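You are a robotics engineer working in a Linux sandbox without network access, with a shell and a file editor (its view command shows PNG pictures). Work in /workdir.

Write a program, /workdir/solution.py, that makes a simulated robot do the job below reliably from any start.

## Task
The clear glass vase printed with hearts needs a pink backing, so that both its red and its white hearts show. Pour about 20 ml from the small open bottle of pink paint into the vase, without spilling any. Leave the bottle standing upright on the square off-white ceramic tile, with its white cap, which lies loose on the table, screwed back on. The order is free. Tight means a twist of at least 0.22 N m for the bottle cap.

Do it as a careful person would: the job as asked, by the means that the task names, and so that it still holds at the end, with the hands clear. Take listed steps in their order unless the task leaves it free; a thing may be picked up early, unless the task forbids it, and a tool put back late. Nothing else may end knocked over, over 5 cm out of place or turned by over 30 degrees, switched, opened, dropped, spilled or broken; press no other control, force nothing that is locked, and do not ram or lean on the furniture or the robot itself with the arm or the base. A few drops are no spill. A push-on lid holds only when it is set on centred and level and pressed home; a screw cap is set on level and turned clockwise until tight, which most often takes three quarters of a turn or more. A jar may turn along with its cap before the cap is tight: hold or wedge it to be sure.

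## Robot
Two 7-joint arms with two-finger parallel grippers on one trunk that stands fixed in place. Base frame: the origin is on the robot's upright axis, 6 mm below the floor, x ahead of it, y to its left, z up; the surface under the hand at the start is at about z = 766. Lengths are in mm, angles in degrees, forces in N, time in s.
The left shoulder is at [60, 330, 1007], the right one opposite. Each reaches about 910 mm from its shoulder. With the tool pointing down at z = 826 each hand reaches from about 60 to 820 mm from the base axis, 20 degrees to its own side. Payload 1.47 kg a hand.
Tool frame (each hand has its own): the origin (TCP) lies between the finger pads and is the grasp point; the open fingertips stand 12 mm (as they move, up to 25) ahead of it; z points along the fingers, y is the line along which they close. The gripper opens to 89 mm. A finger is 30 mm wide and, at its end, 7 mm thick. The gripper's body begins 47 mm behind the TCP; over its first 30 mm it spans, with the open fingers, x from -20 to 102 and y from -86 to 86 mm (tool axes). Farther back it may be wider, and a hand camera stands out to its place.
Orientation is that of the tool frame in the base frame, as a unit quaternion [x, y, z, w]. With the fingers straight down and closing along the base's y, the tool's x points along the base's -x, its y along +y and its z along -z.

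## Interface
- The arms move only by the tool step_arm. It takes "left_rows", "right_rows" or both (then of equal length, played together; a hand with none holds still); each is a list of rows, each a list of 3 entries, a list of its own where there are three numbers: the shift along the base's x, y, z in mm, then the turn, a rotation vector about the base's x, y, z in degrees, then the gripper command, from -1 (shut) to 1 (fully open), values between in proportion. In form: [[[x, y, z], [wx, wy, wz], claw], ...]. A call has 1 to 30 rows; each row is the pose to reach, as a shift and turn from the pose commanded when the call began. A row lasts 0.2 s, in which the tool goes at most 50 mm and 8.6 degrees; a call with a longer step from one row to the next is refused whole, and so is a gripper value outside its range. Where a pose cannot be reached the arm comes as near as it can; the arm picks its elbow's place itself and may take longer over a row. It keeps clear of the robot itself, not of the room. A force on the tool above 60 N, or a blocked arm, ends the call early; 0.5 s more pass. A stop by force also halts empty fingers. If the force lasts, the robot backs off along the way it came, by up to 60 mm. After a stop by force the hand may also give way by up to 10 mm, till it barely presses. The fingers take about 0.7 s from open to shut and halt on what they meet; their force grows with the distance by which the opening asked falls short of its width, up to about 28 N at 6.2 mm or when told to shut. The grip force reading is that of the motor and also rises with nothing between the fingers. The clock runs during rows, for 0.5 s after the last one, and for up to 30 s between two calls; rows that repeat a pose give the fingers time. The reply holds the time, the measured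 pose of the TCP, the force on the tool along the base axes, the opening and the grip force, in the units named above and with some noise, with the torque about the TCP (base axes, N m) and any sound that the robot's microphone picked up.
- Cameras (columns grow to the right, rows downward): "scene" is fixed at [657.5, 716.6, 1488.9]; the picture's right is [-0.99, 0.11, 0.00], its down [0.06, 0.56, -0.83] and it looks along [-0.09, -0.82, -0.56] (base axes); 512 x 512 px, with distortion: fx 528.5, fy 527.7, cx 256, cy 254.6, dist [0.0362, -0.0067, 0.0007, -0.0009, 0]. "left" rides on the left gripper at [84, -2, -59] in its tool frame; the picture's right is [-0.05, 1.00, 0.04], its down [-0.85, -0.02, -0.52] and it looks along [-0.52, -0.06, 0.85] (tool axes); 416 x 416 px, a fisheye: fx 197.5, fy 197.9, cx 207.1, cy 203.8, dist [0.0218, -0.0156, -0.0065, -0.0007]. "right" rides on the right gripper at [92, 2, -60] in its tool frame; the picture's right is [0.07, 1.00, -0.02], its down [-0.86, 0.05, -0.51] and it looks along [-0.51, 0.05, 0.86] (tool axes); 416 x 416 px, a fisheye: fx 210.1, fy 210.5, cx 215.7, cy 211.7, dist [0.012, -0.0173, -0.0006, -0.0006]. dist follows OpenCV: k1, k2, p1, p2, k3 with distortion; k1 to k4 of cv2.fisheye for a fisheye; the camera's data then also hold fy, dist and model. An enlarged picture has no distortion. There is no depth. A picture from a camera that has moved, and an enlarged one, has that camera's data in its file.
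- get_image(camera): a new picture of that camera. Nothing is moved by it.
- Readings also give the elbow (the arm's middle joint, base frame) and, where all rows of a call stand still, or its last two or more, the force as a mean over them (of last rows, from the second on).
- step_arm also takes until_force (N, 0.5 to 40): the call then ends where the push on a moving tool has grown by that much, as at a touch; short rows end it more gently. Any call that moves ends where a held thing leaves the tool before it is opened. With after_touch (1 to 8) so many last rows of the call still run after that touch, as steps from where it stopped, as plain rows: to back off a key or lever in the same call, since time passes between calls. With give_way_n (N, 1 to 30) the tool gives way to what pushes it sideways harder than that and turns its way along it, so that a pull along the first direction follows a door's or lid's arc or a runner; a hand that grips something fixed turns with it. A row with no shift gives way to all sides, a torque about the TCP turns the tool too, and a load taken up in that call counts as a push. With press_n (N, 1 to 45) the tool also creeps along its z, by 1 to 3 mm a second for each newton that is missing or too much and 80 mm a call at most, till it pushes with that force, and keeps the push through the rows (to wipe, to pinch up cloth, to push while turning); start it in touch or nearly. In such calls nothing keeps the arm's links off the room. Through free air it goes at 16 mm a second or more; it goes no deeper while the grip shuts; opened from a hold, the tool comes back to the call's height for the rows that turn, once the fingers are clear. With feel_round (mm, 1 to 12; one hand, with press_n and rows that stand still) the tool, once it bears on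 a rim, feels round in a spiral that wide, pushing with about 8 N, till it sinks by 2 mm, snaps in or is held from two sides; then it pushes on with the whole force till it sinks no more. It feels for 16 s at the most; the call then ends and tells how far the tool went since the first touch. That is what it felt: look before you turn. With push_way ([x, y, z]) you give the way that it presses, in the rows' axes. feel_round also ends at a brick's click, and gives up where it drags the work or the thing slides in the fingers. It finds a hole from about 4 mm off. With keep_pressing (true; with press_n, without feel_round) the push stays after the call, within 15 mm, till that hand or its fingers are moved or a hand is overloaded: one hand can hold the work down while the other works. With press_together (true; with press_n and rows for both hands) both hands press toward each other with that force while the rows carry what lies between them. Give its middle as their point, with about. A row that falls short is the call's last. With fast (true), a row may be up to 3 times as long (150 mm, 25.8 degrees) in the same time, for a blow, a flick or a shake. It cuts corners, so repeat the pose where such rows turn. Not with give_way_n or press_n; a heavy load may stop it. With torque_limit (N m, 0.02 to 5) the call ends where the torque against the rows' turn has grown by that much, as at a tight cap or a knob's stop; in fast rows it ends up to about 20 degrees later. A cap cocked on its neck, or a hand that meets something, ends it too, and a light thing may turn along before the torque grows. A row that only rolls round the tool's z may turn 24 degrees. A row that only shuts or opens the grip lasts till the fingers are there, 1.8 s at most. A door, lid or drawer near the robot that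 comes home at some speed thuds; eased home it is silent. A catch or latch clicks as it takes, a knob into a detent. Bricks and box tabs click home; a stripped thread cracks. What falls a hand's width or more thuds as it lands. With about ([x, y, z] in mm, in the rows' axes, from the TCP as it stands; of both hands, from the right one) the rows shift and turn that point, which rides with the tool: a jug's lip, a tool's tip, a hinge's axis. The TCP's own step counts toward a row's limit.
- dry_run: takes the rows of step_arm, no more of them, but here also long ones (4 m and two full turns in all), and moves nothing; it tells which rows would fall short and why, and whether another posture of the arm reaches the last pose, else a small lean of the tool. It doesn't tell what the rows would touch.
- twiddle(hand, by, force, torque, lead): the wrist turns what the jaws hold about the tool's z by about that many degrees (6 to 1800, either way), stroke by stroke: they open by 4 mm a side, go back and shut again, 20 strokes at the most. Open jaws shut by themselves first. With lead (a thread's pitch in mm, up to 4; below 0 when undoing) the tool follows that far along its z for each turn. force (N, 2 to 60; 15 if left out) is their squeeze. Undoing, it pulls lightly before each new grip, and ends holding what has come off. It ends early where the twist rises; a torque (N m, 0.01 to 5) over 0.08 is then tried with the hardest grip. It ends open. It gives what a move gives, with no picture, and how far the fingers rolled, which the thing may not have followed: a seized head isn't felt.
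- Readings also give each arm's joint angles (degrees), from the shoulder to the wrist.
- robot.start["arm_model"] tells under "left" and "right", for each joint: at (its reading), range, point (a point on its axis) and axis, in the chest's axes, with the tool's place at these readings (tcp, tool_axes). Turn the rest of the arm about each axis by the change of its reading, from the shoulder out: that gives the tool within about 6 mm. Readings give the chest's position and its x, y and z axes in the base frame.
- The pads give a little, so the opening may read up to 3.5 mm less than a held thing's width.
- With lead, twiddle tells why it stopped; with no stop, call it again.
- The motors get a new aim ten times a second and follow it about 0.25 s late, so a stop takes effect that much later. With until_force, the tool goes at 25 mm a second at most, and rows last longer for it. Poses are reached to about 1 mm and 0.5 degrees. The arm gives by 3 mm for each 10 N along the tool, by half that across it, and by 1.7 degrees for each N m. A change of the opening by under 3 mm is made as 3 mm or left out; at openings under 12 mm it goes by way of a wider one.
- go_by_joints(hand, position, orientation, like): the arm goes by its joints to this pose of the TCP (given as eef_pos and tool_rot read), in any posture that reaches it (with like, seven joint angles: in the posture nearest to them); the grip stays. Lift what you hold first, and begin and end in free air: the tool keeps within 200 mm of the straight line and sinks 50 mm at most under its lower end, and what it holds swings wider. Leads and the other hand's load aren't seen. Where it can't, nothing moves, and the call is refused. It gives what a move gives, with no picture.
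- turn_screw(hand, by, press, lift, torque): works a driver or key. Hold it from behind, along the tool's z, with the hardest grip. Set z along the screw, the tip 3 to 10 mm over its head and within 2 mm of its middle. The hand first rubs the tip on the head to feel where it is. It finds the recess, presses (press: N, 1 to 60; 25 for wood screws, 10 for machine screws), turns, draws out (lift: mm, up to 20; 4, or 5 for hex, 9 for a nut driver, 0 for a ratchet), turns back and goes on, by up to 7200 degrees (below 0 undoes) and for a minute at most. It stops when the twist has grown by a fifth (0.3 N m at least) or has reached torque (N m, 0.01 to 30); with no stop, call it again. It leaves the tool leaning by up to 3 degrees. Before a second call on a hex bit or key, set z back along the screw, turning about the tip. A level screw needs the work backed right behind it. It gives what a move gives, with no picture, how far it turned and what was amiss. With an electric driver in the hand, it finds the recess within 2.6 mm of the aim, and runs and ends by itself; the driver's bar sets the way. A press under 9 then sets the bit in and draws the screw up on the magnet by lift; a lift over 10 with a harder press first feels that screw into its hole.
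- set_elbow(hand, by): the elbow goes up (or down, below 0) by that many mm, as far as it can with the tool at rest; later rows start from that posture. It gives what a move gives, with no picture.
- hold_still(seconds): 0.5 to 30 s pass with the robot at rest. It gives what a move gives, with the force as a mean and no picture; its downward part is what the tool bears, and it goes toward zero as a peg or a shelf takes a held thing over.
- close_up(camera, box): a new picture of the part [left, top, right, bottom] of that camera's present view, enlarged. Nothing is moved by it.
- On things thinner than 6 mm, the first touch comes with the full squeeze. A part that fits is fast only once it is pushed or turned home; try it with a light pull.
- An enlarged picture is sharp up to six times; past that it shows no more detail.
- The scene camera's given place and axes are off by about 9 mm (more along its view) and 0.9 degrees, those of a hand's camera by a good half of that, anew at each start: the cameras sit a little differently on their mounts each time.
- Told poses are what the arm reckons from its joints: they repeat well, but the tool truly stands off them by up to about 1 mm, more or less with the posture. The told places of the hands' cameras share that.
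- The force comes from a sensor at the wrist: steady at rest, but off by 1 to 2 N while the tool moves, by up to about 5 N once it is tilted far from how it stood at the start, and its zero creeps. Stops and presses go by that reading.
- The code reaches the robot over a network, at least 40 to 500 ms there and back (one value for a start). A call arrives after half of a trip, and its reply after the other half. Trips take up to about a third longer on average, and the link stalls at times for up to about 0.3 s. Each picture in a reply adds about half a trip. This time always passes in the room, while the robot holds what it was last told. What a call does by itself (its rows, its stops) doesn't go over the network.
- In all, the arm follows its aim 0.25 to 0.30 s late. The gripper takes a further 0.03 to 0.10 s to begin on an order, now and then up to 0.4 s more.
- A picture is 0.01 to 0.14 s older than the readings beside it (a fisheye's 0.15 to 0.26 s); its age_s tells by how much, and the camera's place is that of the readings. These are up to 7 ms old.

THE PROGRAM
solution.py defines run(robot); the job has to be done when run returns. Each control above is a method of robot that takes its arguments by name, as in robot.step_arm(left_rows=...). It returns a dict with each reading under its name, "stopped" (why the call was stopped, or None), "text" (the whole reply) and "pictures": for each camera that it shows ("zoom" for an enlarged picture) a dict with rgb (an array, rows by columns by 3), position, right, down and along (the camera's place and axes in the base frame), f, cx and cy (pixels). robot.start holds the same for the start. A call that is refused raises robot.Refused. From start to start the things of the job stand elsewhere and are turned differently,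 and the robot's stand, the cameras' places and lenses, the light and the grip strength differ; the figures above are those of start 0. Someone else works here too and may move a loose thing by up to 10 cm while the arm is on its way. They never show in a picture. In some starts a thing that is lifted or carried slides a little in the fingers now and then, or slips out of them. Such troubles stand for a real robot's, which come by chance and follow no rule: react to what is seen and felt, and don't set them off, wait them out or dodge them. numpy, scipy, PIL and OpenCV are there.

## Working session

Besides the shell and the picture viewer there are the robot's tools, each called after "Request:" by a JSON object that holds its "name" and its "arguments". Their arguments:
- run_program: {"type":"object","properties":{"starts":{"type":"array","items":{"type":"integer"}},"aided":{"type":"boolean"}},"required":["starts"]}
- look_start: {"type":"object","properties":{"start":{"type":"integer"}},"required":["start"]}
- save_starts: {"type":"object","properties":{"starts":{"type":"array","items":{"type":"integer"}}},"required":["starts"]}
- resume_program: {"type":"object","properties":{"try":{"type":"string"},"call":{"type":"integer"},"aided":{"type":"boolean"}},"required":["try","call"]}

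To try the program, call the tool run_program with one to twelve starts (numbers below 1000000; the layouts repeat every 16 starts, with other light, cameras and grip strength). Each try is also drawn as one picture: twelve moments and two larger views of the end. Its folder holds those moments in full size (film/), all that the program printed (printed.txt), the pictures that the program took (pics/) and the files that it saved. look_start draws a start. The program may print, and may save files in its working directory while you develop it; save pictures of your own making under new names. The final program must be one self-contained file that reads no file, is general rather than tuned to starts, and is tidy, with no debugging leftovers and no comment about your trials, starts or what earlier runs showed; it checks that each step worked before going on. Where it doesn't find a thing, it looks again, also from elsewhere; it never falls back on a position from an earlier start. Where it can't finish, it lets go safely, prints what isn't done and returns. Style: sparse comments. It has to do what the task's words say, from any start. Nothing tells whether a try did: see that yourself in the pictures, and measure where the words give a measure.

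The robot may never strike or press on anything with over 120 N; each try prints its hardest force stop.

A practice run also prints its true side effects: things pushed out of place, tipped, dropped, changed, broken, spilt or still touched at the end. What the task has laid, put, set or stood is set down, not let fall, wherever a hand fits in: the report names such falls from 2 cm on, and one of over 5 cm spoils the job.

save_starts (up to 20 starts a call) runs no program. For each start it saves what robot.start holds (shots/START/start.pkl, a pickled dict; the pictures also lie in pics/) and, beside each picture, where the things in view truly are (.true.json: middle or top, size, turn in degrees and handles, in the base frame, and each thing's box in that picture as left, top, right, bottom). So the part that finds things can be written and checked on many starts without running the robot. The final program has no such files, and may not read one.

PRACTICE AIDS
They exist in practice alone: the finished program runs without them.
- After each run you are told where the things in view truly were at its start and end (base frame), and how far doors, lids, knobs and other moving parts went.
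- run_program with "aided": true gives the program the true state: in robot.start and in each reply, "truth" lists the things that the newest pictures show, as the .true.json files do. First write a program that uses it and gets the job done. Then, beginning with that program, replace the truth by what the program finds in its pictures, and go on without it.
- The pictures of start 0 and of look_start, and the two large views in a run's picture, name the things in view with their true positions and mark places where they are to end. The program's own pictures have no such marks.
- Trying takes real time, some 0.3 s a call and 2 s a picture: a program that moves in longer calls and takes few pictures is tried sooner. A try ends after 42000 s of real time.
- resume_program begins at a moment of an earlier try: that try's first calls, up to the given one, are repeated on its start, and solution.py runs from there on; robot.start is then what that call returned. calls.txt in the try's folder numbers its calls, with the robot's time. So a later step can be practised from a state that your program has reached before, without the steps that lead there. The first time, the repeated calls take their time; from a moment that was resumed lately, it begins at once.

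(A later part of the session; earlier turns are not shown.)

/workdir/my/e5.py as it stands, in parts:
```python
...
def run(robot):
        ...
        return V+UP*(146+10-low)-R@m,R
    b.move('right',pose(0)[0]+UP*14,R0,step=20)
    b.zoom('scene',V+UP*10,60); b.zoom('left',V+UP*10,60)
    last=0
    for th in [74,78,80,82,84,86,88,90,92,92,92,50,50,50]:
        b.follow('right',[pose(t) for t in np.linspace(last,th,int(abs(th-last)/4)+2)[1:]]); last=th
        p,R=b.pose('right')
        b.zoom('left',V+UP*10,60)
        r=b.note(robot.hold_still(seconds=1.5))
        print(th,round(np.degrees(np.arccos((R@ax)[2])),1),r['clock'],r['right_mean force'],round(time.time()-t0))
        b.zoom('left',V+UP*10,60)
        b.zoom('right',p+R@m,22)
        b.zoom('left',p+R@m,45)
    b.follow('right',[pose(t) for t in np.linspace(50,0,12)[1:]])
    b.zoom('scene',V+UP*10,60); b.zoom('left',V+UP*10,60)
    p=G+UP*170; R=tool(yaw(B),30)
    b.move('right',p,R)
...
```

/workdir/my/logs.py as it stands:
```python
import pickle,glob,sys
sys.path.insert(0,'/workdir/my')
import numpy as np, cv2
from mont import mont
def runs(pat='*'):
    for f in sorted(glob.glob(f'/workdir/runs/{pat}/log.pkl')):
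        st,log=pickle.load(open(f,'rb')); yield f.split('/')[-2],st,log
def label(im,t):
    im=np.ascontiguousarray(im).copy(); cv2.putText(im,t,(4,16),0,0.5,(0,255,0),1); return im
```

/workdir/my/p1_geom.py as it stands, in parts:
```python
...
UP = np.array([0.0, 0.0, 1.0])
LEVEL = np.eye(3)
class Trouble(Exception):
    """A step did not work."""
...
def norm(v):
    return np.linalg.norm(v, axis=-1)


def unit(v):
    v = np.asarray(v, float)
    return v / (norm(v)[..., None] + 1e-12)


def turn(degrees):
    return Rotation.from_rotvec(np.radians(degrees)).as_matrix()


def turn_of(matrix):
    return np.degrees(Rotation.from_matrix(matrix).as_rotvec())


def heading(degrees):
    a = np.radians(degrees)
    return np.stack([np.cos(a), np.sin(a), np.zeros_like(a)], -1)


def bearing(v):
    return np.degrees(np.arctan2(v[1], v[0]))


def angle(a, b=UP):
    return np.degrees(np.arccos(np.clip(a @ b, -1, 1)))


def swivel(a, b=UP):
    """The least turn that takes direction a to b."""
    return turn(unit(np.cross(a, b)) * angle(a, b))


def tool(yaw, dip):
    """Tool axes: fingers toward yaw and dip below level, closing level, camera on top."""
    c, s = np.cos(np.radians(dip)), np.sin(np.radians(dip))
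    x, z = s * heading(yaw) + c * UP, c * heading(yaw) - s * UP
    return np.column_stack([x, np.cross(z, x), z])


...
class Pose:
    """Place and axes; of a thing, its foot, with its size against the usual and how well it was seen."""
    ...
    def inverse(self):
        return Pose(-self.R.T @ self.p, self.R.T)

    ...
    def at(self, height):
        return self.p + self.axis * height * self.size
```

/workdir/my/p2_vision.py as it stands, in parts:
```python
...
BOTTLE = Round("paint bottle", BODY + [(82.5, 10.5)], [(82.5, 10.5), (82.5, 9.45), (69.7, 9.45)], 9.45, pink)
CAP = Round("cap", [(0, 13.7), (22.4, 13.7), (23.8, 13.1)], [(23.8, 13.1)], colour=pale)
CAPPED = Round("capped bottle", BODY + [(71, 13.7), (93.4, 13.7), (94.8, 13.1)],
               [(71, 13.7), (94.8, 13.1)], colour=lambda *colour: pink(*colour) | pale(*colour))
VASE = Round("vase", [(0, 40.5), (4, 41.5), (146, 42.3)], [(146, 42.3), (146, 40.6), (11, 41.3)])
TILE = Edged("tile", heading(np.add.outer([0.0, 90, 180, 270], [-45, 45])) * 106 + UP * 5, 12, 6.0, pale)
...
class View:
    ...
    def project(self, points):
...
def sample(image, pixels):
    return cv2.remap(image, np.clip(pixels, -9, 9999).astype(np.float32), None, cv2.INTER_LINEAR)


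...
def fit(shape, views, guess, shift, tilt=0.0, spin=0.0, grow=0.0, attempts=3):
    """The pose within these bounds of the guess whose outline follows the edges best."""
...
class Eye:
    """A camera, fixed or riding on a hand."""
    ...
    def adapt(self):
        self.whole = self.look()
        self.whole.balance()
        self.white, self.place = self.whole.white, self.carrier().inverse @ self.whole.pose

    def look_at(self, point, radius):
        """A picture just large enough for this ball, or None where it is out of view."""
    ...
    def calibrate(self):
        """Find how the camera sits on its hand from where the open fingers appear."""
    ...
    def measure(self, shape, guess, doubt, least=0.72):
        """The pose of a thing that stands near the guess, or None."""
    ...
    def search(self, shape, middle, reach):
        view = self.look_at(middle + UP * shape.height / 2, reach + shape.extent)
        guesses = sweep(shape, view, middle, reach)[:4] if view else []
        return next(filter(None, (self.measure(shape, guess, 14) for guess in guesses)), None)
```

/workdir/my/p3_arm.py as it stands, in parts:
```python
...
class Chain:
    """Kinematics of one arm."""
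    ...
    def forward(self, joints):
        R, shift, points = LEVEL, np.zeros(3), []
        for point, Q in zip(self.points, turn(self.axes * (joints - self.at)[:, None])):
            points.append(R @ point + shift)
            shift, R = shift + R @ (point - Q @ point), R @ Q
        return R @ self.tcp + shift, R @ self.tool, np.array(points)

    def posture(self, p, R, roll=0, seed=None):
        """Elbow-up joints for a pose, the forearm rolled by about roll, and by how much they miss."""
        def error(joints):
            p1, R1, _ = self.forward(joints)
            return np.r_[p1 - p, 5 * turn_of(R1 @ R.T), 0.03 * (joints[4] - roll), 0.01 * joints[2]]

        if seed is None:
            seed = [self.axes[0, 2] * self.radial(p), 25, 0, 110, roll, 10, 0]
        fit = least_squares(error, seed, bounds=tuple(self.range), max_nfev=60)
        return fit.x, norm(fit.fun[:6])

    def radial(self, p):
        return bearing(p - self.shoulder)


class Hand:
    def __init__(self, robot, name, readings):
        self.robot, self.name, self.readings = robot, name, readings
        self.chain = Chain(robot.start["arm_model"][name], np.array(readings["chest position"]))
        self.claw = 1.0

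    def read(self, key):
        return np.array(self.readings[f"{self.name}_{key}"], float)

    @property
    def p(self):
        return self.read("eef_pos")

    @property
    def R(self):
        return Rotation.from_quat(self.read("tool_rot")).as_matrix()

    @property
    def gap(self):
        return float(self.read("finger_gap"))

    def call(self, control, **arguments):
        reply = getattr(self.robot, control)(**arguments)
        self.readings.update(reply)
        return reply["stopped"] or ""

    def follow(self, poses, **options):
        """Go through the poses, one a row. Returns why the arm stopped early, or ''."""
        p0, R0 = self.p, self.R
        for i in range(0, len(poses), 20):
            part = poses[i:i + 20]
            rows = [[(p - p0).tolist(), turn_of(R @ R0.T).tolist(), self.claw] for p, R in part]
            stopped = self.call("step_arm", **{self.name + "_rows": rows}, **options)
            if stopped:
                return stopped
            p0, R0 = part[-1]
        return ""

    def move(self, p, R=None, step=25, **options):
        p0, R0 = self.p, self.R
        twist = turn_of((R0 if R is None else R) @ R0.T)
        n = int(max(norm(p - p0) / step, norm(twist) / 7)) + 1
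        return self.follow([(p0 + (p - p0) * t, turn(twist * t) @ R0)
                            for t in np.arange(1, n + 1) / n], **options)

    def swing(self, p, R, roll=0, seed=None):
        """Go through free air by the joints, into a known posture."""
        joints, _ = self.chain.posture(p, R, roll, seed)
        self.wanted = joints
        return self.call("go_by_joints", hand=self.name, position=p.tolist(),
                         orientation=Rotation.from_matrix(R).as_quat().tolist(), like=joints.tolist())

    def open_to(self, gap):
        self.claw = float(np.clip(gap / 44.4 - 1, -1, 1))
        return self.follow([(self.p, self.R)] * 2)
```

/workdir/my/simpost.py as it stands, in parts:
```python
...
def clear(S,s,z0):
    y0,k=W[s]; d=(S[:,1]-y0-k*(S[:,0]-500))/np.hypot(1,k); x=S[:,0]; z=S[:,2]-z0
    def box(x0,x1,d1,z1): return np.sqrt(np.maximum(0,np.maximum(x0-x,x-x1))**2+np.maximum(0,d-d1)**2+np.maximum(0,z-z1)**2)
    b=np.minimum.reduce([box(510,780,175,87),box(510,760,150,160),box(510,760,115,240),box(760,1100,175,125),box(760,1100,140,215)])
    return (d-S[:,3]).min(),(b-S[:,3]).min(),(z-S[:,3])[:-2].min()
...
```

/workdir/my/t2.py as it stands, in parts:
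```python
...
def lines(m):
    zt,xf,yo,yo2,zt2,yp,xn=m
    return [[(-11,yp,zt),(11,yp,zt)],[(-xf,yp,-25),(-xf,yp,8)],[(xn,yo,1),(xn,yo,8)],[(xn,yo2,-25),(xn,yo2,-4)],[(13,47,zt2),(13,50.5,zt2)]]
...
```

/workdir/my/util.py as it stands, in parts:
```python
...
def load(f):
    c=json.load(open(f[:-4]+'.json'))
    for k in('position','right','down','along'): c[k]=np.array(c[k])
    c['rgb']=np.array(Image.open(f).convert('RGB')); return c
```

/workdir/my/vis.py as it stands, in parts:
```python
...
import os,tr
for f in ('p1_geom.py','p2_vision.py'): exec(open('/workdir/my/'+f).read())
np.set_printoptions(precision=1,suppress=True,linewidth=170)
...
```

View /workdir/my/a.png

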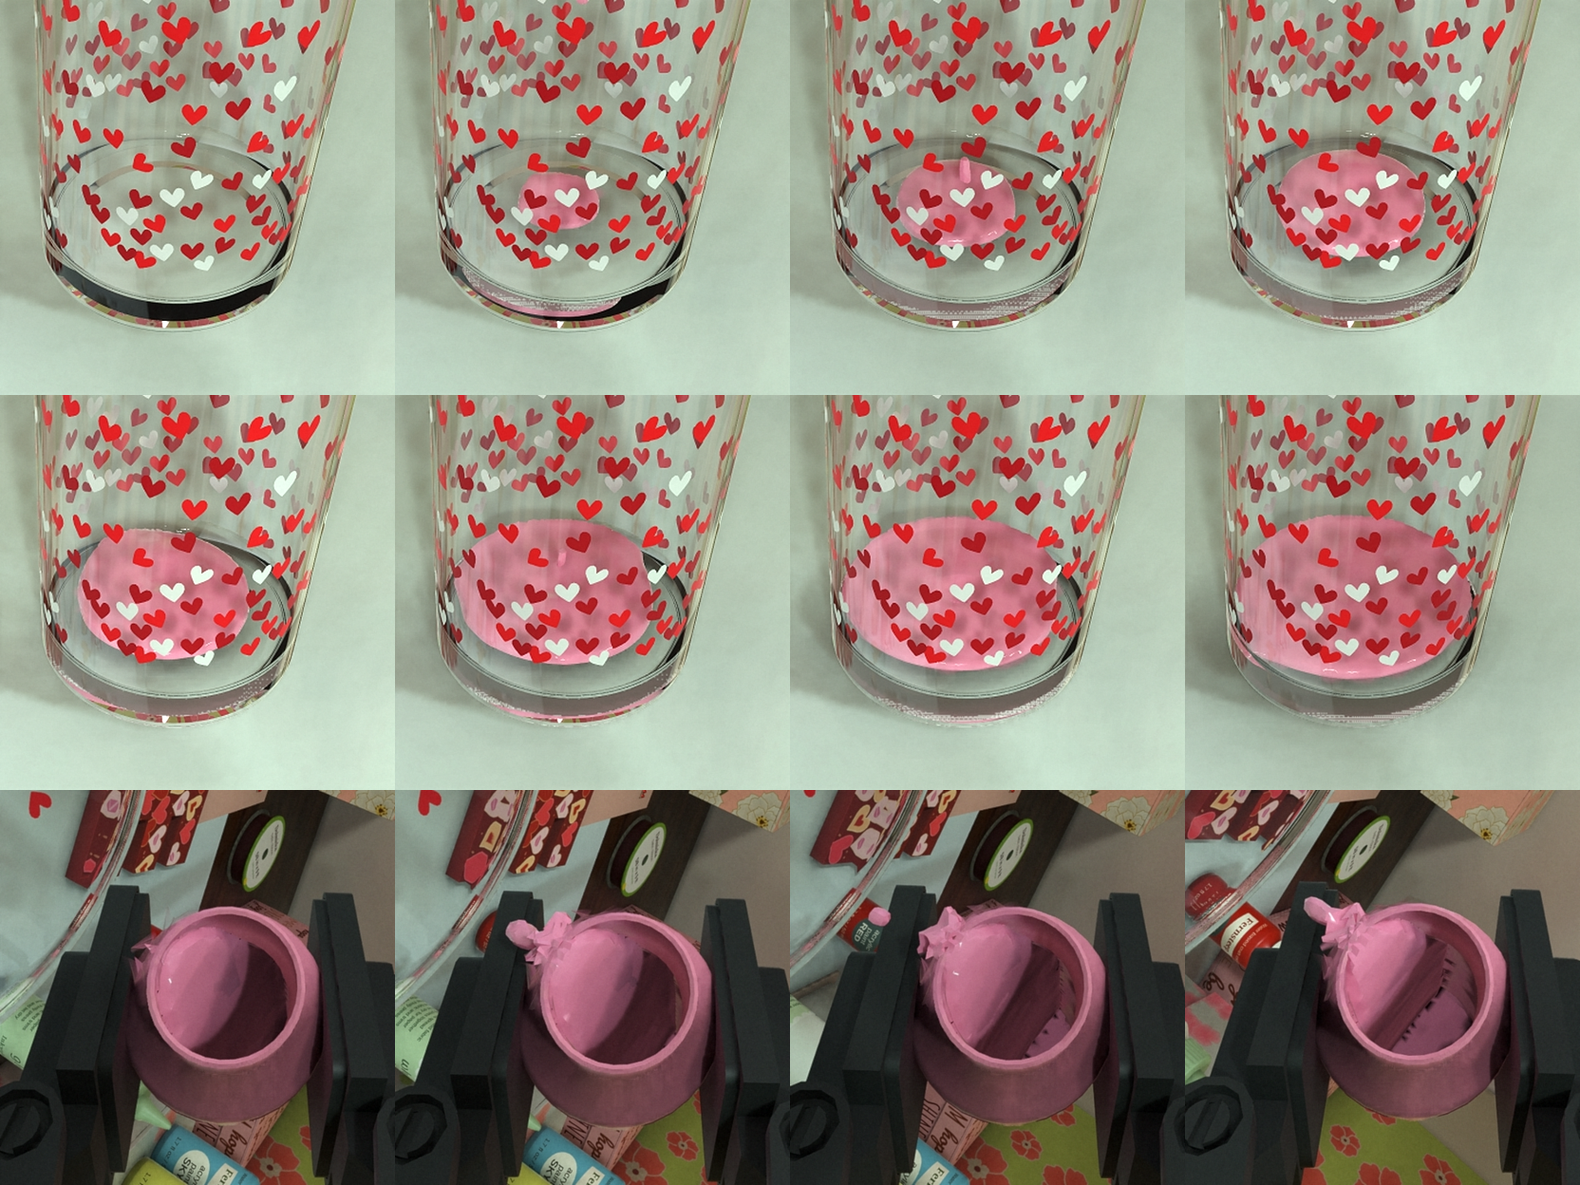

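```bash
cd /workdir/my && python - <<'EOF'
s=open('old/p3_arm.py').read()
a=s.index('class Hand:')
s=s[:a]+'''class Hand:
    def __init__(self, robot, name, readings):
        self.robot, self.name, self.readings = robot, name, readings
        self.chain = Chain(robot.start["arm_model"][name], np.array(readings["chest position"]))
        self.eye = Eye(robot, name, lambda: self.pose)
        self.claw = 1.0
        self.load = self.grip = self.width = None

    def read(self, key):
        return np.array(self.readings[f"{self.name}_{key}"], float)

    @property
    def pose(self):
        return Pose(self.read("eef_pos"), Rotation.from_quat(self.read("tool_rot")).as_matrix())

    @property
    def gap(self):
        return float(self.read("finger_gap"))

    @property
    def held(self):
        return self.pose @ self.grip

    def call(self, control, **arguments):
        """Returns why the call was stopped, or ''."""
        try:
            reply = getattr(self.robot, control)(**arguments)
        except self.robot.Refused as refusal:
            raise Trouble(f"a move of the {self.name} arm was refused: {refusal}")
        self.readings.update(reply)
        if self.load and self.gap < 8:
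            name, self.load = self.load.name, None
            raise Trouble(f"the {name} slipped out of the {self.name} hand")
        return reply["stopped"] or ""

    def follow(self, poses, **options):
        """Go through the poses, one a row."""
        start = self.pose
        for i in range(0, len(poses), 28):
            part = poses[i:i + 28]
            rows = [[(to.p - start.p).tolist(), turn_of(to.R @ start.R.T).tolist(), self.claw] for to in part]
            stopped = self.call("step_arm", **{self.name + "_rows": rows}, **options)
            if stopped:
                return stopped
            start = part[-1]
        return ""

    def line(self, goal, step):
        start = self.pose
        twist = turn_of(goal.R @ start.R.T)
        n = int(max(norm(goal.p - start.p) / step, norm(twist) / 6)) + 1
        return [Pose(start.p + (goal.p - start.p) * t, turn(twist * t) @ start.R) for t in np.arange(1, n + 1) / n]

    def arrive(self, goal, stopped):
        if stopped or norm(self.pose.p - goal.p) > 8:
            raise Trouble(f"the {self.name} arm stopped short: {stopped or 'out of reach'}")

    def move(self, goal, step=20, **options):
        self.arrive(goal, self.follow(self.line(goal, step) + [goal], **options))

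    def rise(self, height, step=20):
        self.move(Pose(UP * height) @ self.pose, step)

    def touch_down(self, depth):
        return bool(self.follow(self.line(Pose(-UP * depth) @ self.pose, 2), until_force=4))

    def swing(self, goal, roll=0, seed=None):
        """Go through free air by the joints, into a known posture."""
        joints, _ = self.chain.posture(goal, roll, seed)
        self.arrive(goal, self.call("go_by_joints", hand=self.name, position=goal.p.tolist(), like=joints.tolist(),
                                    orientation=Rotation.from_matrix(goal.R).as_quat().tolist()))

    def open_to(self, gap):
        self.claw, self.load = float(np.clip(gap / 44.4 - 1, -1, 1)), None
        self.arrive(self.pose, self.follow([self.pose] * 2))

    def shut_on(self, shape, pose):
        grip = self.pose.inverse @ pose
        self.open_to(0)
        if abs(self.gap + 0.5 - 2 * shape.radius * pose.size) > 3.5:
            self.open_to(60)
            raise Trouble(f"the fingers missed the {shape.name}")
        self.load, self.grip = shape, between_pads(grip)

    def see_load(self, doubt=18, attempts=3):
        """See how the load sits in the fingers by now. True if it has moved."""
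        shape, before = self.load, self.held
        view = self.eye.look_at(before.at(shape.height - 14), 22 + doubt / 2)
        pose = fit(shape, [view], before, doubt, tilt=doubt, attempts=attempts) if view else Pose()
        if pose.match < 0.55:
            if doubt > 25:
                raise Trouble(f"the {shape.name} is not seen in the {self.name} hand")
            return self.see_load(2 * doubt, 6)
        moved = norm(pose.at(shape.height) - before.at(shape.height)) > 2.5 or angle(pose.axis, before.axis) > 3.5
        if moved:
            self.grip = between_pads(self.pose.inverse @ pose)
        return moved

    def holding(self, foot, R):
        """The pose, with axes near R, that holds the load upright with its foot there."""
        R = swivel(R @ self.grip.axis) @ R
        return Pose(foot - R @ self.grip.p, R)


def between_pads(grip):
    """Shut pads centre a round thing and line it up."""
    return replace(grip, p=grip.p * [1, 0, 1], R=swivel(grip.axis, unit(grip.axis * [1, 0, 1])) @ grip.R)
'''
s=s.replace("def posture(self, p, R, roll=0, seed=None):","def posture(self, pose, roll=0, seed=None):")
s=s.replace("""            p1, R1, _ = self.forward(joints)
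            return np.r_[p1 - p, 5 * turn_of(R1 @ R.T), 0.03""","""            p, R = self.forward(joints)
            return np.r_[p - pose.p, 5 * turn_of(R @ pose.R.T), 0.03""").replace("self.radial(p), 25","self.radial(pose.p), 25")
s=s.replace("""        R, shift, points = LEVEL, np.zeros(3), []
""","""        R, shift = LEVEL, np.zeros(3)
""").replace("            points.append(R @ point + shift)\n","").replace("R @ self.tool, np.array(points)","R @ self.tool")
s=s.replace("self.load = self.grip = self.width = None","self.load = self.grip = None")
open('p3_arm.py','w').write(s)
EOF
cat > t10.py <<'EOF'
from vis import *
exec(open('p3_arm.py').read())
st=tr.start(12); ch=Chain(st['arm_model']['right'],np.array(st['chest position']))
R=tool(0,30); grip=Pose(UP*52,R).inverse@Pose(); m=grip.at(82.5); z0=760
for dip in(30,20,10):
  for dy in(-12,0):
    out=[]
    for th in(0,40,70,85,100):
        R0=tool(23+dy,dip); f=lambda ph:R0@turn(-UP*ph)
        ph=brentq(lambda ph:angle(f(ph)@grip.axis)-th,0,180) if th>30 else 0
        for d in range(860,1000,5):
            P=Pose(np.r_[ch.shoulder[:2],z0]+heading(23)*d+UP*(280 if th==0 else 215)-f(ph)@m,f(ph))
            q,miss=ch.posture(P,40)
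            if miss>1: break
        out.append(d-5)
    print(dip,dy,out,q)
EOF
python t10.py
```

```text
30 -12 [895, 895, 890, 885, 880] [  27.1   77.7  -22.8   22.9    5.7   22.1 -105.1]
30 0 [895, 895, 885, 880, 875] [  23.1   77.3   -6.6   22.7   12.9   20.2 -131.6]
20 -12 [900, 900, 895, 895, 890] [ 27.5  81.9 -31.6  22.8   5.7   9.6 -87.5]
20 0 [900, 895, 890, 890, 885] [  21.6   81.1    1.3   22.8    6.4    6.2 -123. ]
10 -12 [895, 895, 895, 895, 895] [ 28.   86.4 -51.   22.9   1.7  -1.  -57.5]
10 0 [895, 885, 885, 885, 885] [  20.3   85.    10.9   22.9    1.6   -7.5 -120.3]
```

```bash
cd /workdir/my && cat > p4_job.py <<'EOF'


# ---------------------------------------------------------------- paint

AMOUNT = 20.0          # ml
PUDDLE_DEPTH = 0.52    # cm, while the paint spreads freely
LIP_DEPTH = 5.0        # mm that the paint stands over the lip as it stops running
VASE_FLOOR = 14.0


def paint_kept(tilt):
    """The ml that stay in the bottle at this tilt."""
    h, x = np.mgrid[1.75:BOTTLE.height:0.5, -16:16:0.2]
    r = np.interp(h, BOTTLE.h[1:-1], BOTTLE.r[1:-1]) - 1.05
    c, s = np.cos(np.radians(tilt)), np.sin(np.radians(tilt))
    level = max(height * c for height, _ in BOTTLE.rings) - BOTTLE.bore * s + LIP_DEPTH
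    return 2 * np.sqrt(np.maximum(r * r - x * x, 0))[h * c - x * s < level].sum() * 0.5 * 0.2 / 1000


TILTS = np.arange(112.0, 40, -2)
KEPT = np.array([paint_kept(tilt) for tilt in TILTS])


def puddle_area(view, vase):
    """The square cm of the vase's floor that paint covers."""
    grid = np.moveaxis(np.mgrid[-46:46:0.4, -46:46:0.4, :1][..., 0], 0, -1)
    red, blue, light = (sample(plane, view.project(vase.at(VASE_FLOOR) + grid)) for plane in view.colour)
    paint = (red > 0.25) & (red < 0.9) & (blue > 0.02) & (light > -1.8) & (norm(grid) < 41 * vase.size)
    paint = cv2.morphologyEx(np.uint8(paint), cv2.MORPH_OPEN, cv2.getStructuringElement(cv2.MORPH_ELLIPSE, (7, 7)))
    return cv2.contourArea(cv2.convexHull(cv2.findNonZero(paint))) * 0.04 ** 2 if paint.any() else 0.0


# ---------------------------------------------------------------- the job

BOTTLE_GRIP = 52.0
GRIPPER_CORNERS = np.array([(x, side * y, z) for x in (-15, 15) for side in (-1, 1)
                            for y, z in ((27, 24), (30, -15), (65, -47))], float)
GRIPPER_DISCS = np.array([(x, side * y, r) for side in (-1, 1) for x, y, r in (
    (15, 36, 14), (-15, 42, 14), (-45, 56, 22), (-90, 0, 55), (-150, 0, 50), (-210, 0, 55))], float)
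PARKED_JOINTS = [-45, 90, 85, 140, 0, -45, -90]


class Job:
    def __init__(self, robot):
        readings = dict(robot.start)
        self.left, self.right = Hand(robot, "left", readings), Hand(robot, "right", readings)
        self.scene = Eye(robot, "scene")
        self.table = 762.0
        self.seen = {}
        self.kept, self.fills = 48.0, []
        self.undone = {"pour": "the paint is not poured in full", "cap": "the cap is not screwed on",
                       "tile": "the bottle does not stand on the tile"}

    def point(self, x, y, height=0.0):
        return np.array([x, y, self.table + height])

    def spot(self, shape, height=0.0):
        return self.point(*self.seen[shape].p[:2], height)

    def outward(self, hand, p, dip, yaw=0.0):
        return Pose(p, tool(hand.chain.radial(p) + yaw, dip))

    # ------------------------------------------------------------ finding

    def survey(self):
        self.scene.adapt()
        for shape in (BOTTLE, VASE, CAP, TILE):
            self.spy(shape, [self.scene])
        for hand, y in ((self.left, 160), (self.right, -120)):
            hand.open_to(89)
            for x in (700, 770, 630):
                hand.swing(self.outward(hand, self.point(x, y, 340), 45))
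                if hand.eye.calibrate():
                    break
            else:
                raise Trouble(f"the {hand.name} camera does not show its fingers")

    def spy(self, shape, eyes):
        """Look where the thing was last seen, then round that place, then all over the table."""
        def looks():
            if shape in self.seen:
                last = replace(self.seen[shape], p=self.spot(shape))
                for eye in eyes:
                    yield eye.measure(shape, last, 35) or eye.search(shape, last.p, 135)
            for eye in eyes:
                yield eye.search(shape, self.point(680, -60), 330)

        pose = next(filter(None, looks()), None)
        if pose:
            self.seen[shape] = pose
        return pose

    def find(self, shape, hand):
        """Find a thing with any camera; if need be the free hand looks from elsewhere."""
        other, side = (self.left, -1) if hand is self.right else (self.right, 1)
        if self.spy(shape, [hand.eye, other.eye, self.scene]):
            return
        for x, y, dip in ((720, 190, 45), (560, 220, 45), (540, 160, 90)):
            hand.swing(self.outward(hand, self.point(x, side * y + 50, 340), dip))
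            if self.spy(shape, [hand.eye, self.scene]):
                return
        raise Trouble(f"the {shape.name} is not found")

    def confirm(self, shape, eye, doubt, least=0.72):
        pose = eye.measure(shape, replace(self.seen[shape], p=self.spot(shape)), doubt, least)
        if pose is None:
            raise Trouble(f"the {shape.name} is not where it was")
        self.seen[shape] = pose

    def watch(self, shape, distance):
        """Bring the left camera to one side of a thing that the right hand works at."""
        back = -heading(self.right.chain.radial(self.spot(shape)) - 78)
        p = self.spot(shape, 215) + back * distance
        while norm((p - self.left.chain.shoulder)[:2]) > 820:
            p = p + back * 10
        self.left.swing(self.outward(self.left, p, 50, -15))

    # ------------------------------------------------------------ taking and setting down

    def pick(self, shape, R, offset, roll=0):
        """Come down on a thing by stages, looking at each, then take and lift it."""
        hand, sightings = self.right, []
        hand.open_to(66)
        for height, doubt in ((170, 35), (70, 12), (0, 4)):
            goal = Pose(self.spot(shape, height) + offset, R)
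            if sightings:
                hand.move(Pose(np.r_[goal.p[:2], hand.pose.p[2]], R))
                hand.move(goal, 10, until_force=6)
            else:
                hand.swing(goal, roll)
            self.confirm(shape, hand.eye, doubt)
            sightings.append((self.seen[shape].size, (hand.pose @ hand.eye.place).p[2], self.table))
            if shape is BOTTLE:
                self.level(sightings)
        hand.shut_on(shape, self.seen[shape])
        hand.rise(60, 5)
        hand.see_load()
        hand.rise(140, 15)
        hand.see_load()

    def level(self, sightings):
        """The table's height and the bottle's size, from how large it looks from several heights."""
        size, camera, assumed = np.array(sightings).T
        per_mm = size / (camera - assumed)
        self.table, size = np.linalg.lstsq(np.r_[np.c_[per_mm, np.ones_like(size)], [[0, 0.25]]],
                                           np.r_[per_mm * camera, 0.25], rcond=None)[0]
        eye, seen = (self.right.pose @ self.right.eye.place).p, self.seen[BOTTLE]
        self.seen[BOTTLE] = Pose(eye + (seen.p - eye) * size / seen.size, size=size)

    def set_down(self, foot):
        """Lower the right hand's load, which is over this place, till it stands, and let go."""
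        hand, shape = self.right, self.right.load
        for height in (70, 25):
            hand.move(hand.holding(foot + UP * height, hand.pose.R), 12)
            hand.see_load()
        hand.move(hand.holding(foot + UP * 20, hand.pose.R))
        if not hand.touch_down(34):
            raise Trouble(f"the {shape.name} met nothing to stand on")
        self.seen[shape] = Pose(hand.held.p, size=hand.grip.size)
        hand.open_to(60)
        hand.rise(70, 10)
        hand.rise(110)

    def put_back(self):
        hand = self.right
        if hand.load is BOTTLE:
            hand.swing(hand.holding(self.spot(BOTTLE, 200), self.bottle_axes()), 40)
        else:
            hand.swing(hand.holding(self.spot(CAP, 180), tool(hand.chain.radial(self.spot(CAP)), 90)))
        self.set_down(self.spot(hand.load))

    # ------------------------------------------------------------ pouring

    def bottle_axes(self):
        """Tool axes for taking the bottle with room between the gripper and the vase."""
        radial, vase = self.right.chain.radial(self.spot(BOTTLE)), self.spot(VASE) - self.spot(BOTTLE)

        def merit(yaw):
            room = norm(GRIPPER_DISCS[:, :2] - (vase @ turn(UP * (radial + yaw)))[:2]) - GRIPPER_DISCS[:, 2]
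            return min(room.min() - VASE.radius, 18) - 0.1 * abs(yaw + 12)

        return tool(radial + max(range(-40, 32, 4), key=merit), 30)

    def vase_distance(self):
        return norm((self.spot(VASE) - self.right.chain.shoulder)[:2])

    def take_bottle(self):
        for shape in (VASE, BOTTLE):
            self.find(shape, self.right)
        self.left.swing(Pose(self.point(640, 330, 340), tool(0, 45)))
        R = self.bottle_axes()
        toward_tips = np.clip(self.vase_distance() - 880, 3, 12)
        self.pick(BOTTLE, R, UP * BOTTLE_GRIP - heading(bearing(R[:, 2])) * toward_tips, 40)

    def pouring_pose(self, tilt):
        """The hand rolled till the bottle has this tilt, its mouth over the vase and all clear of the rim."""
        grip, vase = self.right.grip, self.seen[VASE]
        radial, mouth = self.right.chain.radial(vase.p), grip.at(BOTTLE.height)
        upright = tool(radial - 12, np.interp(self.vase_distance(), [860, 885], [30, 15]))
        short = max(self.vase_distance() - 900 - mouth[2], 0)
        if short > 26:
            raise Trouble("the vase is out of reach")

        def excess(roll):
            return angle(upright @ turn(-UP * roll) @ grip.axis) - tilt

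        R = upright @ turn(-UP * (0 if excess(0) > 0 else 150 if excess(150) < 0 else brentq(excess, 0, 150)))
        lowest = min((GRIPPER_CORNERS @ R[2]).min(), grip.p @ R[2] - BOTTLE.radius)
        p = vase.p - heading(radial) * short - R @ mouth
        return Pose(np.r_[p[:2], vase.at(VASE.height)[2] + np.interp(tilt, [0, 60], [35, 12]) - lowest], R)

    def tilt_to(self, tilt):
        hand, now = self.right, angle(self.right.held.axis)
        poses = [self.pouring_pose(t) for t in np.linspace(now, tilt, int(abs(tilt - now) / 3.5) + 2)]
        hand.arrive(poses[-1], hand.follow(hand.line(poses[1], 10) + poses[2:]))

    def check_pouring_grip(self):
        if self.right.see_load(10, 1) and self.right.grip.at(BOTTLE.height)[0] < 19:
            raise Trouble("the bottle has slid too far to pour past the fingers")

    def pour(self):
        hand, eye = self.right, self.left.eye
        for _ in range(4):
            expected = self.spot(VASE)
            hand.swing(self.pouring_pose(0), 40)
            self.watch(VASE, 230)
            self.find(VASE, self.left)
            if norm(self.spot(VASE) - expected) < 25:
                break
            self.left.swing(Pose(self.point(640, 330, 340), tool(0, 45)))
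        self.confirm(VASE, eye, 25)
        hand.see_load()
        hand.move(self.pouring_pose(0))
        try:
            for tilt in (25, 50):
                self.tilt_to(tilt)
                self.check_pouring_grip()
            self.confirm(VASE, eye, 8)
            self.meter()
        finally:
            if hand.load:
                self.tilt_to(min(angle(hand.held.axis), 50))
                hand.call("hold_still", seconds=2)
                self.tilt_to(0)

    def meter(self):
        """Tilt by steps. The growing puddle tells how full the bottle was, and so how far to go."""
        vase, floor = self.seen[VASE], 4.5
        while True:
            goal = max(np.mean(self.fills) - AMOUNT, floor) if self.fills else floor
            if self.kept < goal + 0.4:
                break
            self.kept = max(self.kept - 4, goal)
            self.tilt_to(np.interp(self.kept, KEPT * self.right.grip.size ** 3, TILTS))
            self.right.call("hold_still", seconds=2.5)
            area = puddle_area(self.left.eye.look_at(vase.at(VASE_FLOOR), 52), vase)
            if 5 < area < 34:
                self.fills.append(self.kept + area * PUDDLE_DEPTH)
            self.check_pouring_grip()
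        if puddle_area(self.left.eye.look_at(vase.at(VASE_FLOOR), 52), vase) * PUDDLE_DEPTH > 0.75 * AMOUNT:
            del self.undone["pour"]
        self.kept = None

    # ------------------------------------------------------------ capping

    def meeting_place(self):
        return self.point(575, -60, 200)

    def parking_pose(self):
        return Pose(self.point(600, 130, 230), tool(-45, 0))

    def pass_to_left(self):
        left, right = self.left, self.right
        left.swing(self.parking_pose(), seed=PARKED_JOINTS)
        left.open_to(62)
        right.swing(right.holding(self.meeting_place(), tool(28, 30)))
        R = tool(-62, 0)
        for short in (80, 4):
            if right.see_load():
                right.move(right.holding(self.meeting_place(), tool(28, 30)), 8)
            left.move(Pose(right.held.at(9) - R[:, 2] * short, R), 15)
        left.shut_on(BOTTLE, right.held)
        right.open_to(58)
        right.rise(75)
        left.see_load()

    def fetch_and_pour(self):
        if self.right.load:
            self.put_back()
        self.take_bottle()
        if self.kept:
            self.pour()
        self.pass_to_left()

    def bring_cap(self):
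        left, right = self.left, self.right
        left.move(self.parking_pose())
        if right.load:
            self.put_back()
        if CAP in self.seen:
            right.swing(self.outward(right, self.spot(CAP, 230) + heading(20.0) * 50, 90))
        self.find(CAP, right)
        self.pick(CAP, tool(right.chain.radial(self.spot(CAP)), 90), UP * 29)
        right.swing(Pose(self.meeting_place() + UP * 150, tool(28, 90)))
        for _ in range(3):
            left.move(left.holding(self.meeting_place(), tool(-62, 0)))
            if not left.see_load():
                break

    def close_bottle(self):
        left, right = self.left, self.right
        self.bring_cap()
        mouth = left.held.at(BOTTLE.height)
        for height in (25, 6):
            right.see_load()
            if norm(right.grip.at(12)[:2]) > 4 or angle(right.grip.axis, -UP) > 5 or right.grip.p[2] > 40:
                raise Trouble("the cap has slid in the fingers")
            right.move(Pose(mouth + UP * height - tool(28, 90) @ right.grip.p, tool(28, 90)), 8)
        if not right.touch_down(24):
            raise Trouble("the cap did not meet the bottle")
        right.load = None
        for _ in range(3):
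            if "torque" in right.call("twiddle", hand="right", by=900, force=25, torque=0.28, lead=2.5):
                break
        else:
            raise Trouble("the cap does not come tight")
        right.open_to(50)
        right.rise(45)
        left.load = CAPPED
        left.see_load()
        del self.undone["cap"]

    # ------------------------------------------------------------ standing it on the tile

    def pass_to_right(self):
        left, right, shape = self.left, self.right, self.left.load
        R = tool(28, 65)
        right.move(Pose(left.held.at(115), R))
        left.see_load()
        right.move(Pose(left.held.at(62), R), 12)
        right.shut_on(shape, left.held)
        left.open_to(62)
        left.move(left.pose @ Pose(-UP * 70))
        left.move(Pose(self.point(600, 300, 300), tool(-25, 20)))
        left.open_to(89)

    def stand_on_tile(self):
        left, right = self.left, self.right
        if left.load:
            self.pass_to_right()
        shape = right.load
        if TILE in self.seen:
            self.watch(TILE, 280)
        self.find(TILE, left)
        R = tool(right.chain.radial(self.spot(TILE)), 65)
        right.swing(right.holding(self.spot(TILE, 200), R))
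        for height in (200, 110, 76):
            right.see_load()
            right.move(right.holding(self.spot(TILE, height), R))
            self.confirm(TILE, left.eye, 20, 0.6)
        self.set_down(self.spot(TILE, TILE.height))
        self.confirm(TILE, left.eye, 20, 0.6)
        if not any(eye.measure(shape, self.seen[shape], 15, 0.65) for eye in (right.eye, left.eye)):
            raise Trouble("the bottle is not seen upright on the tile")
        del self.undone["tile"]

    # ------------------------------------------------------------ running

    def back_off(self):
        hand = self.right
        if hand.pose.p[2] < self.table + 210:
            hand.rise(self.table + 225 - hand.pose.p[2], 12)
        elif self.left.load:
            hand.rise(max(self.meeting_place()[2] + 150 - hand.pose.p[2], 0), 12)

    def persist(self, step):
        for tries_left in reversed(range(5)):
            try:
                return step()
            except Trouble as trouble:
                print(f"Trouble: {trouble}.")
                if not tries_left:
                    raise
                self.back_off()

    def do(self):
        for step in (self.survey, self.fetch_and_pour, self.close_bottle, self.stand_on_tile):
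            self.persist(step)


def run(robot):
    job = Job(robot)
    try:
        job.do()
    except Trouble:
        pass
    print("Not done: " + "; ".join(job.undone.values()) + "." if job.undone else "Done.")
EOF
cat > dbg.py <<'EOF'


# ---- development harness
import pickle, time, traceback
_run = run
def run(robot):
    np.set_printoptions(precision=1, suppress=True, linewidth=170)
    t0 = time.time(); T = {}; log = []; lines = []; st = {'n': 0, 'clock': 0}
    N = {BOTTLE: 'paint bottle', CAPPED: 'paint bottle', VASE: 'heart print vase', CAP: 'bottle cap', TILE: 'ceramic tile'}
    def say(*a, loud=False):
        lines.append('%3d %5.1f ' % (st['n'], st['clock']) + ' '.join(map(str, a)))
        if loud: print(lines[-1])
    class Spy:
        Refused, start = robot.Refused, robot.start
        def __getattr__(self, name):
            def call(**k):
                st['n'] += 1
                r = getattr(robot, name)(**k); st['clock'] = r.get('clock', st['clock'])
                if name in ('get_image', 'close_up'):
                    T.clear()
                    for t in r.get('truth') or []:
                        if not (t['name'] in ('bottle cap', 'paint bottle') and t['centre'][0] > 940): T[t['name']] = t
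                if r.get('stopped'): say('STOP', name, r['stopped'][:90], r.get('right_eef_pos'), r.get('right_finger_gap'), r.get('left_finger_gap'))
                if name == 'twiddle': say('twiddle', {k: v for k, v in r.items() if 'roll' in k}, r['right_eef_pos'], loud=True)
                if name == 'go_by_joints' and abs(np.subtract(r[k['hand'] + '_joint angles'], k['like'])).max() > 10: say('POSTURE', r[k['hand'] + '_joint angles'], np.array(k['like']), loud=True)
                if 'right_elbow' in r and r['right_elbow'][1] < -350 and st['clock'] > 60: say('ELBOW', r['right_elbow'])
                return r
            return call
    G = globals(); _fit, _pud = fit, puddle_area
    def fit2(shape, views, guess, *a, **k):
        f = _fit(shape, views, guess, *a, **k); t = T.get(N.get(shape)); e = ''
        if t: e = f.at(t['size'][2] / 2) - t['centre'], t['tilt']
        say('fit', shape.name, traceback.extract_stack()[-3].name, traceback.extract_stack()[-2].name, f.p, 'tilt %.1f size %.3f match %.2f' % (angle(f.axis), f.size, f.match), 'err', *e)
        log.append(dict(n=st['n'], kind=shape.name, pics=[(v.lens, v.pose.p, v.pose.R, v.white) for v in views], guess=vars(guess).copy(), pose=vars(f).copy(), args=(a, k), truth=t))
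        return f
    def pud2(v, vase):
        a = _pud(v, vase); j = st['job']; t = T.get('paint bottle')
        say('puddle %.1f kept %.1f tilt %.1f' % (a, j.kept or 0, angle(j.right.held.axis)), np.array(j.fills), loud=a > 0)
        log.append(dict(n=st['n'], kind='puddle', pics=[(v.lens, v.pose.p, v.pose.R, v.white)], pose=vars(vase).copy(), area=a, kept=j.kept))
        return a
    G['fit'], G['puddle_area'] = fit2, pud2
    def wrap(cls, name):
        f = getattr(cls, name)
        def g(self, *a, **k):
            if cls is Job: st['job'] = self; say('>', name)
            before = getattr(self, 'grip', None)
            r = f(self, *a, **k)
            if name == 'see_load' and r: say('SLID', self.name, self.load.name, self.grip.at(self.load.height) - before.at(self.load.height), '%.1f' % angle(self.grip.axis, before.axis), loud=True)
            if name == 'level': say('table %.1f size %.3f' % (self.table, self.seen[BOTTLE].size), T.get('paint bottle', {}).get('foot_top_z'))
            return r
        setattr(cls, name, g)
    OVERRIDES
    for n in ('survey', 'take_bottle', 'pour', 'pass_to_left', 'bring_cap', 'close_bottle', 'pass_to_right', 'stand_on_tile', 'set_down', 'put_back', 'back_off', 'level', 'find', 'pick'): wrap(Job, n)
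    wrap(Hand, 'see_load')
    try: _run(Spy())
    except Exception: traceback.print_exc()
    print('real', round(time.time() - t0), 'clock', st['clock'], 'calls', st['n'])
    open('log.txt', 'w').write('\n'.join(lines) + '\n'); pickle.dump(log, open('fits.pkl', 'wb'))
EOF
cat > mk.py <<'EOF'
import sys
s=''.join(open('/workdir/my/'+f).read() for f in('p1_geom.py','p2_vision.py','p3_arm.py','p4_job.py'))
O={'log':'pass',
'dry':'''def meter(self):
        puddle_area(self.left.eye.look_at(self.seen[VASE].at(VASE_FLOOR), 52), self.seen[VASE]); self.kept = None
    Job.meter = meter''',
'dump':'''def dump(self):
        h = self.right; self.left.swing(Pose(self.point(640, 330, 340), tool(0, 45)))
        P = Pose(self.spot(BOTTLE, 250), self.bottle_axes()); h.swing(P, 40); h.rise(-60)
        for r in (90, 170): h.move(Pose(P.p - UP * 60, P.R @ turn(-UP * r)))
        h.call("hold_still", seconds=6); raise KeyError
    Job.pass_to_left = dump''',
}
O['all']=O['dump']+'\n    Job.pour = dump'
if len(sys.argv)>1:
    o=O[sys.argv[1]] if sys.argv[1] in O else open(sys.argv[1]).read().strip().replace('\n','\n    ')
    s+=open('/workdir/my/dbg.py').read().replace('OVERRIDES',o)
open('/workdir/solution.py','w').write(s); compile(s,'s','exec'); print(len(s.split('\n')),'lines')
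EOF
python mk.py dry
```

```text
951 lines
```

Request:
{"name": "run_program", "arguments": {"starts": [105], "aided": true}}

```text
start 105: the program ran to its end; ended at 304 s after 149 calls; force stops 0; side effects: none; picture: runs/012_start105/film.png
truly, at the start (base frame, mm): paint bottle middle [715.0, 37.0, 811.0], turned -62.0 degrees; heart print vase middle [902.0, -82.0, 842.0], turned 86.0 degrees; ceramic tile middle [523.0, 122.0, 773.0], turned -80.0 degrees
truly, at the end (base frame, mm): paint bottle middle [520.0, 124.0, 817.0], turned -33.0 degrees; heart print vase middle [902.0, -82.0, 842.0], turned 86.0 degrees; ceramic tile middle [523.0, 122.0, 773.0], turned -80.0 degrees; bottle cap middle [520.0, 124.0, 859.0], turned 84.0 degrees; teaspoon middle [578.0, 353.0, 777.0], turned 3.0 degrees; gem bowl middle [781.0, 265.0, 809.0], turned -77.0 degrees; white paper strip middle [315.0, 578.0, 770.0], its own corners [[245.0, 712.0, 770.0], [259.0, 438.0, 770.0], [384.0, 444.0, 770.0], [370.0, 719.0, 770.0]], 100% lying open
truly, parts that move: butterfly box flap turns from 0 (shut) to 95 (open) degrees: -0 at the start, -0 to -0 on the way, -0 at the end; butterfly box lid turns from 0 (shut) to 115 (open) degrees: -0 at the start, -0 to -0 on the way, -0 at the end; bead case lid turns from 0 (shut) to 130 (open) degrees: -0 at the start, -0 to -0 on the way, -0 at the end; rose print box flap turns from 0 (shut) to 95 (open) degrees: 0 at the start, 0 to 0 on the way, 0 at the end; rose print box lid turns from 0 (shut) to 115 (open) degrees: -0 at the start, -0 to -0 on the way, -0 at the end
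 48  73.9 puddle 20.8 kept 48.0 tilt 50.0 []
Trouble: a move of the right arm was refused: row 12 steps farther than a row can; nothing moved.
115 251.6 twiddle {'fingers rolled': 605.0} [575.2, -60.3, 1077.6]
Not done: the paint is not poured in full.
real 525 clock 303.5 calls 149
```

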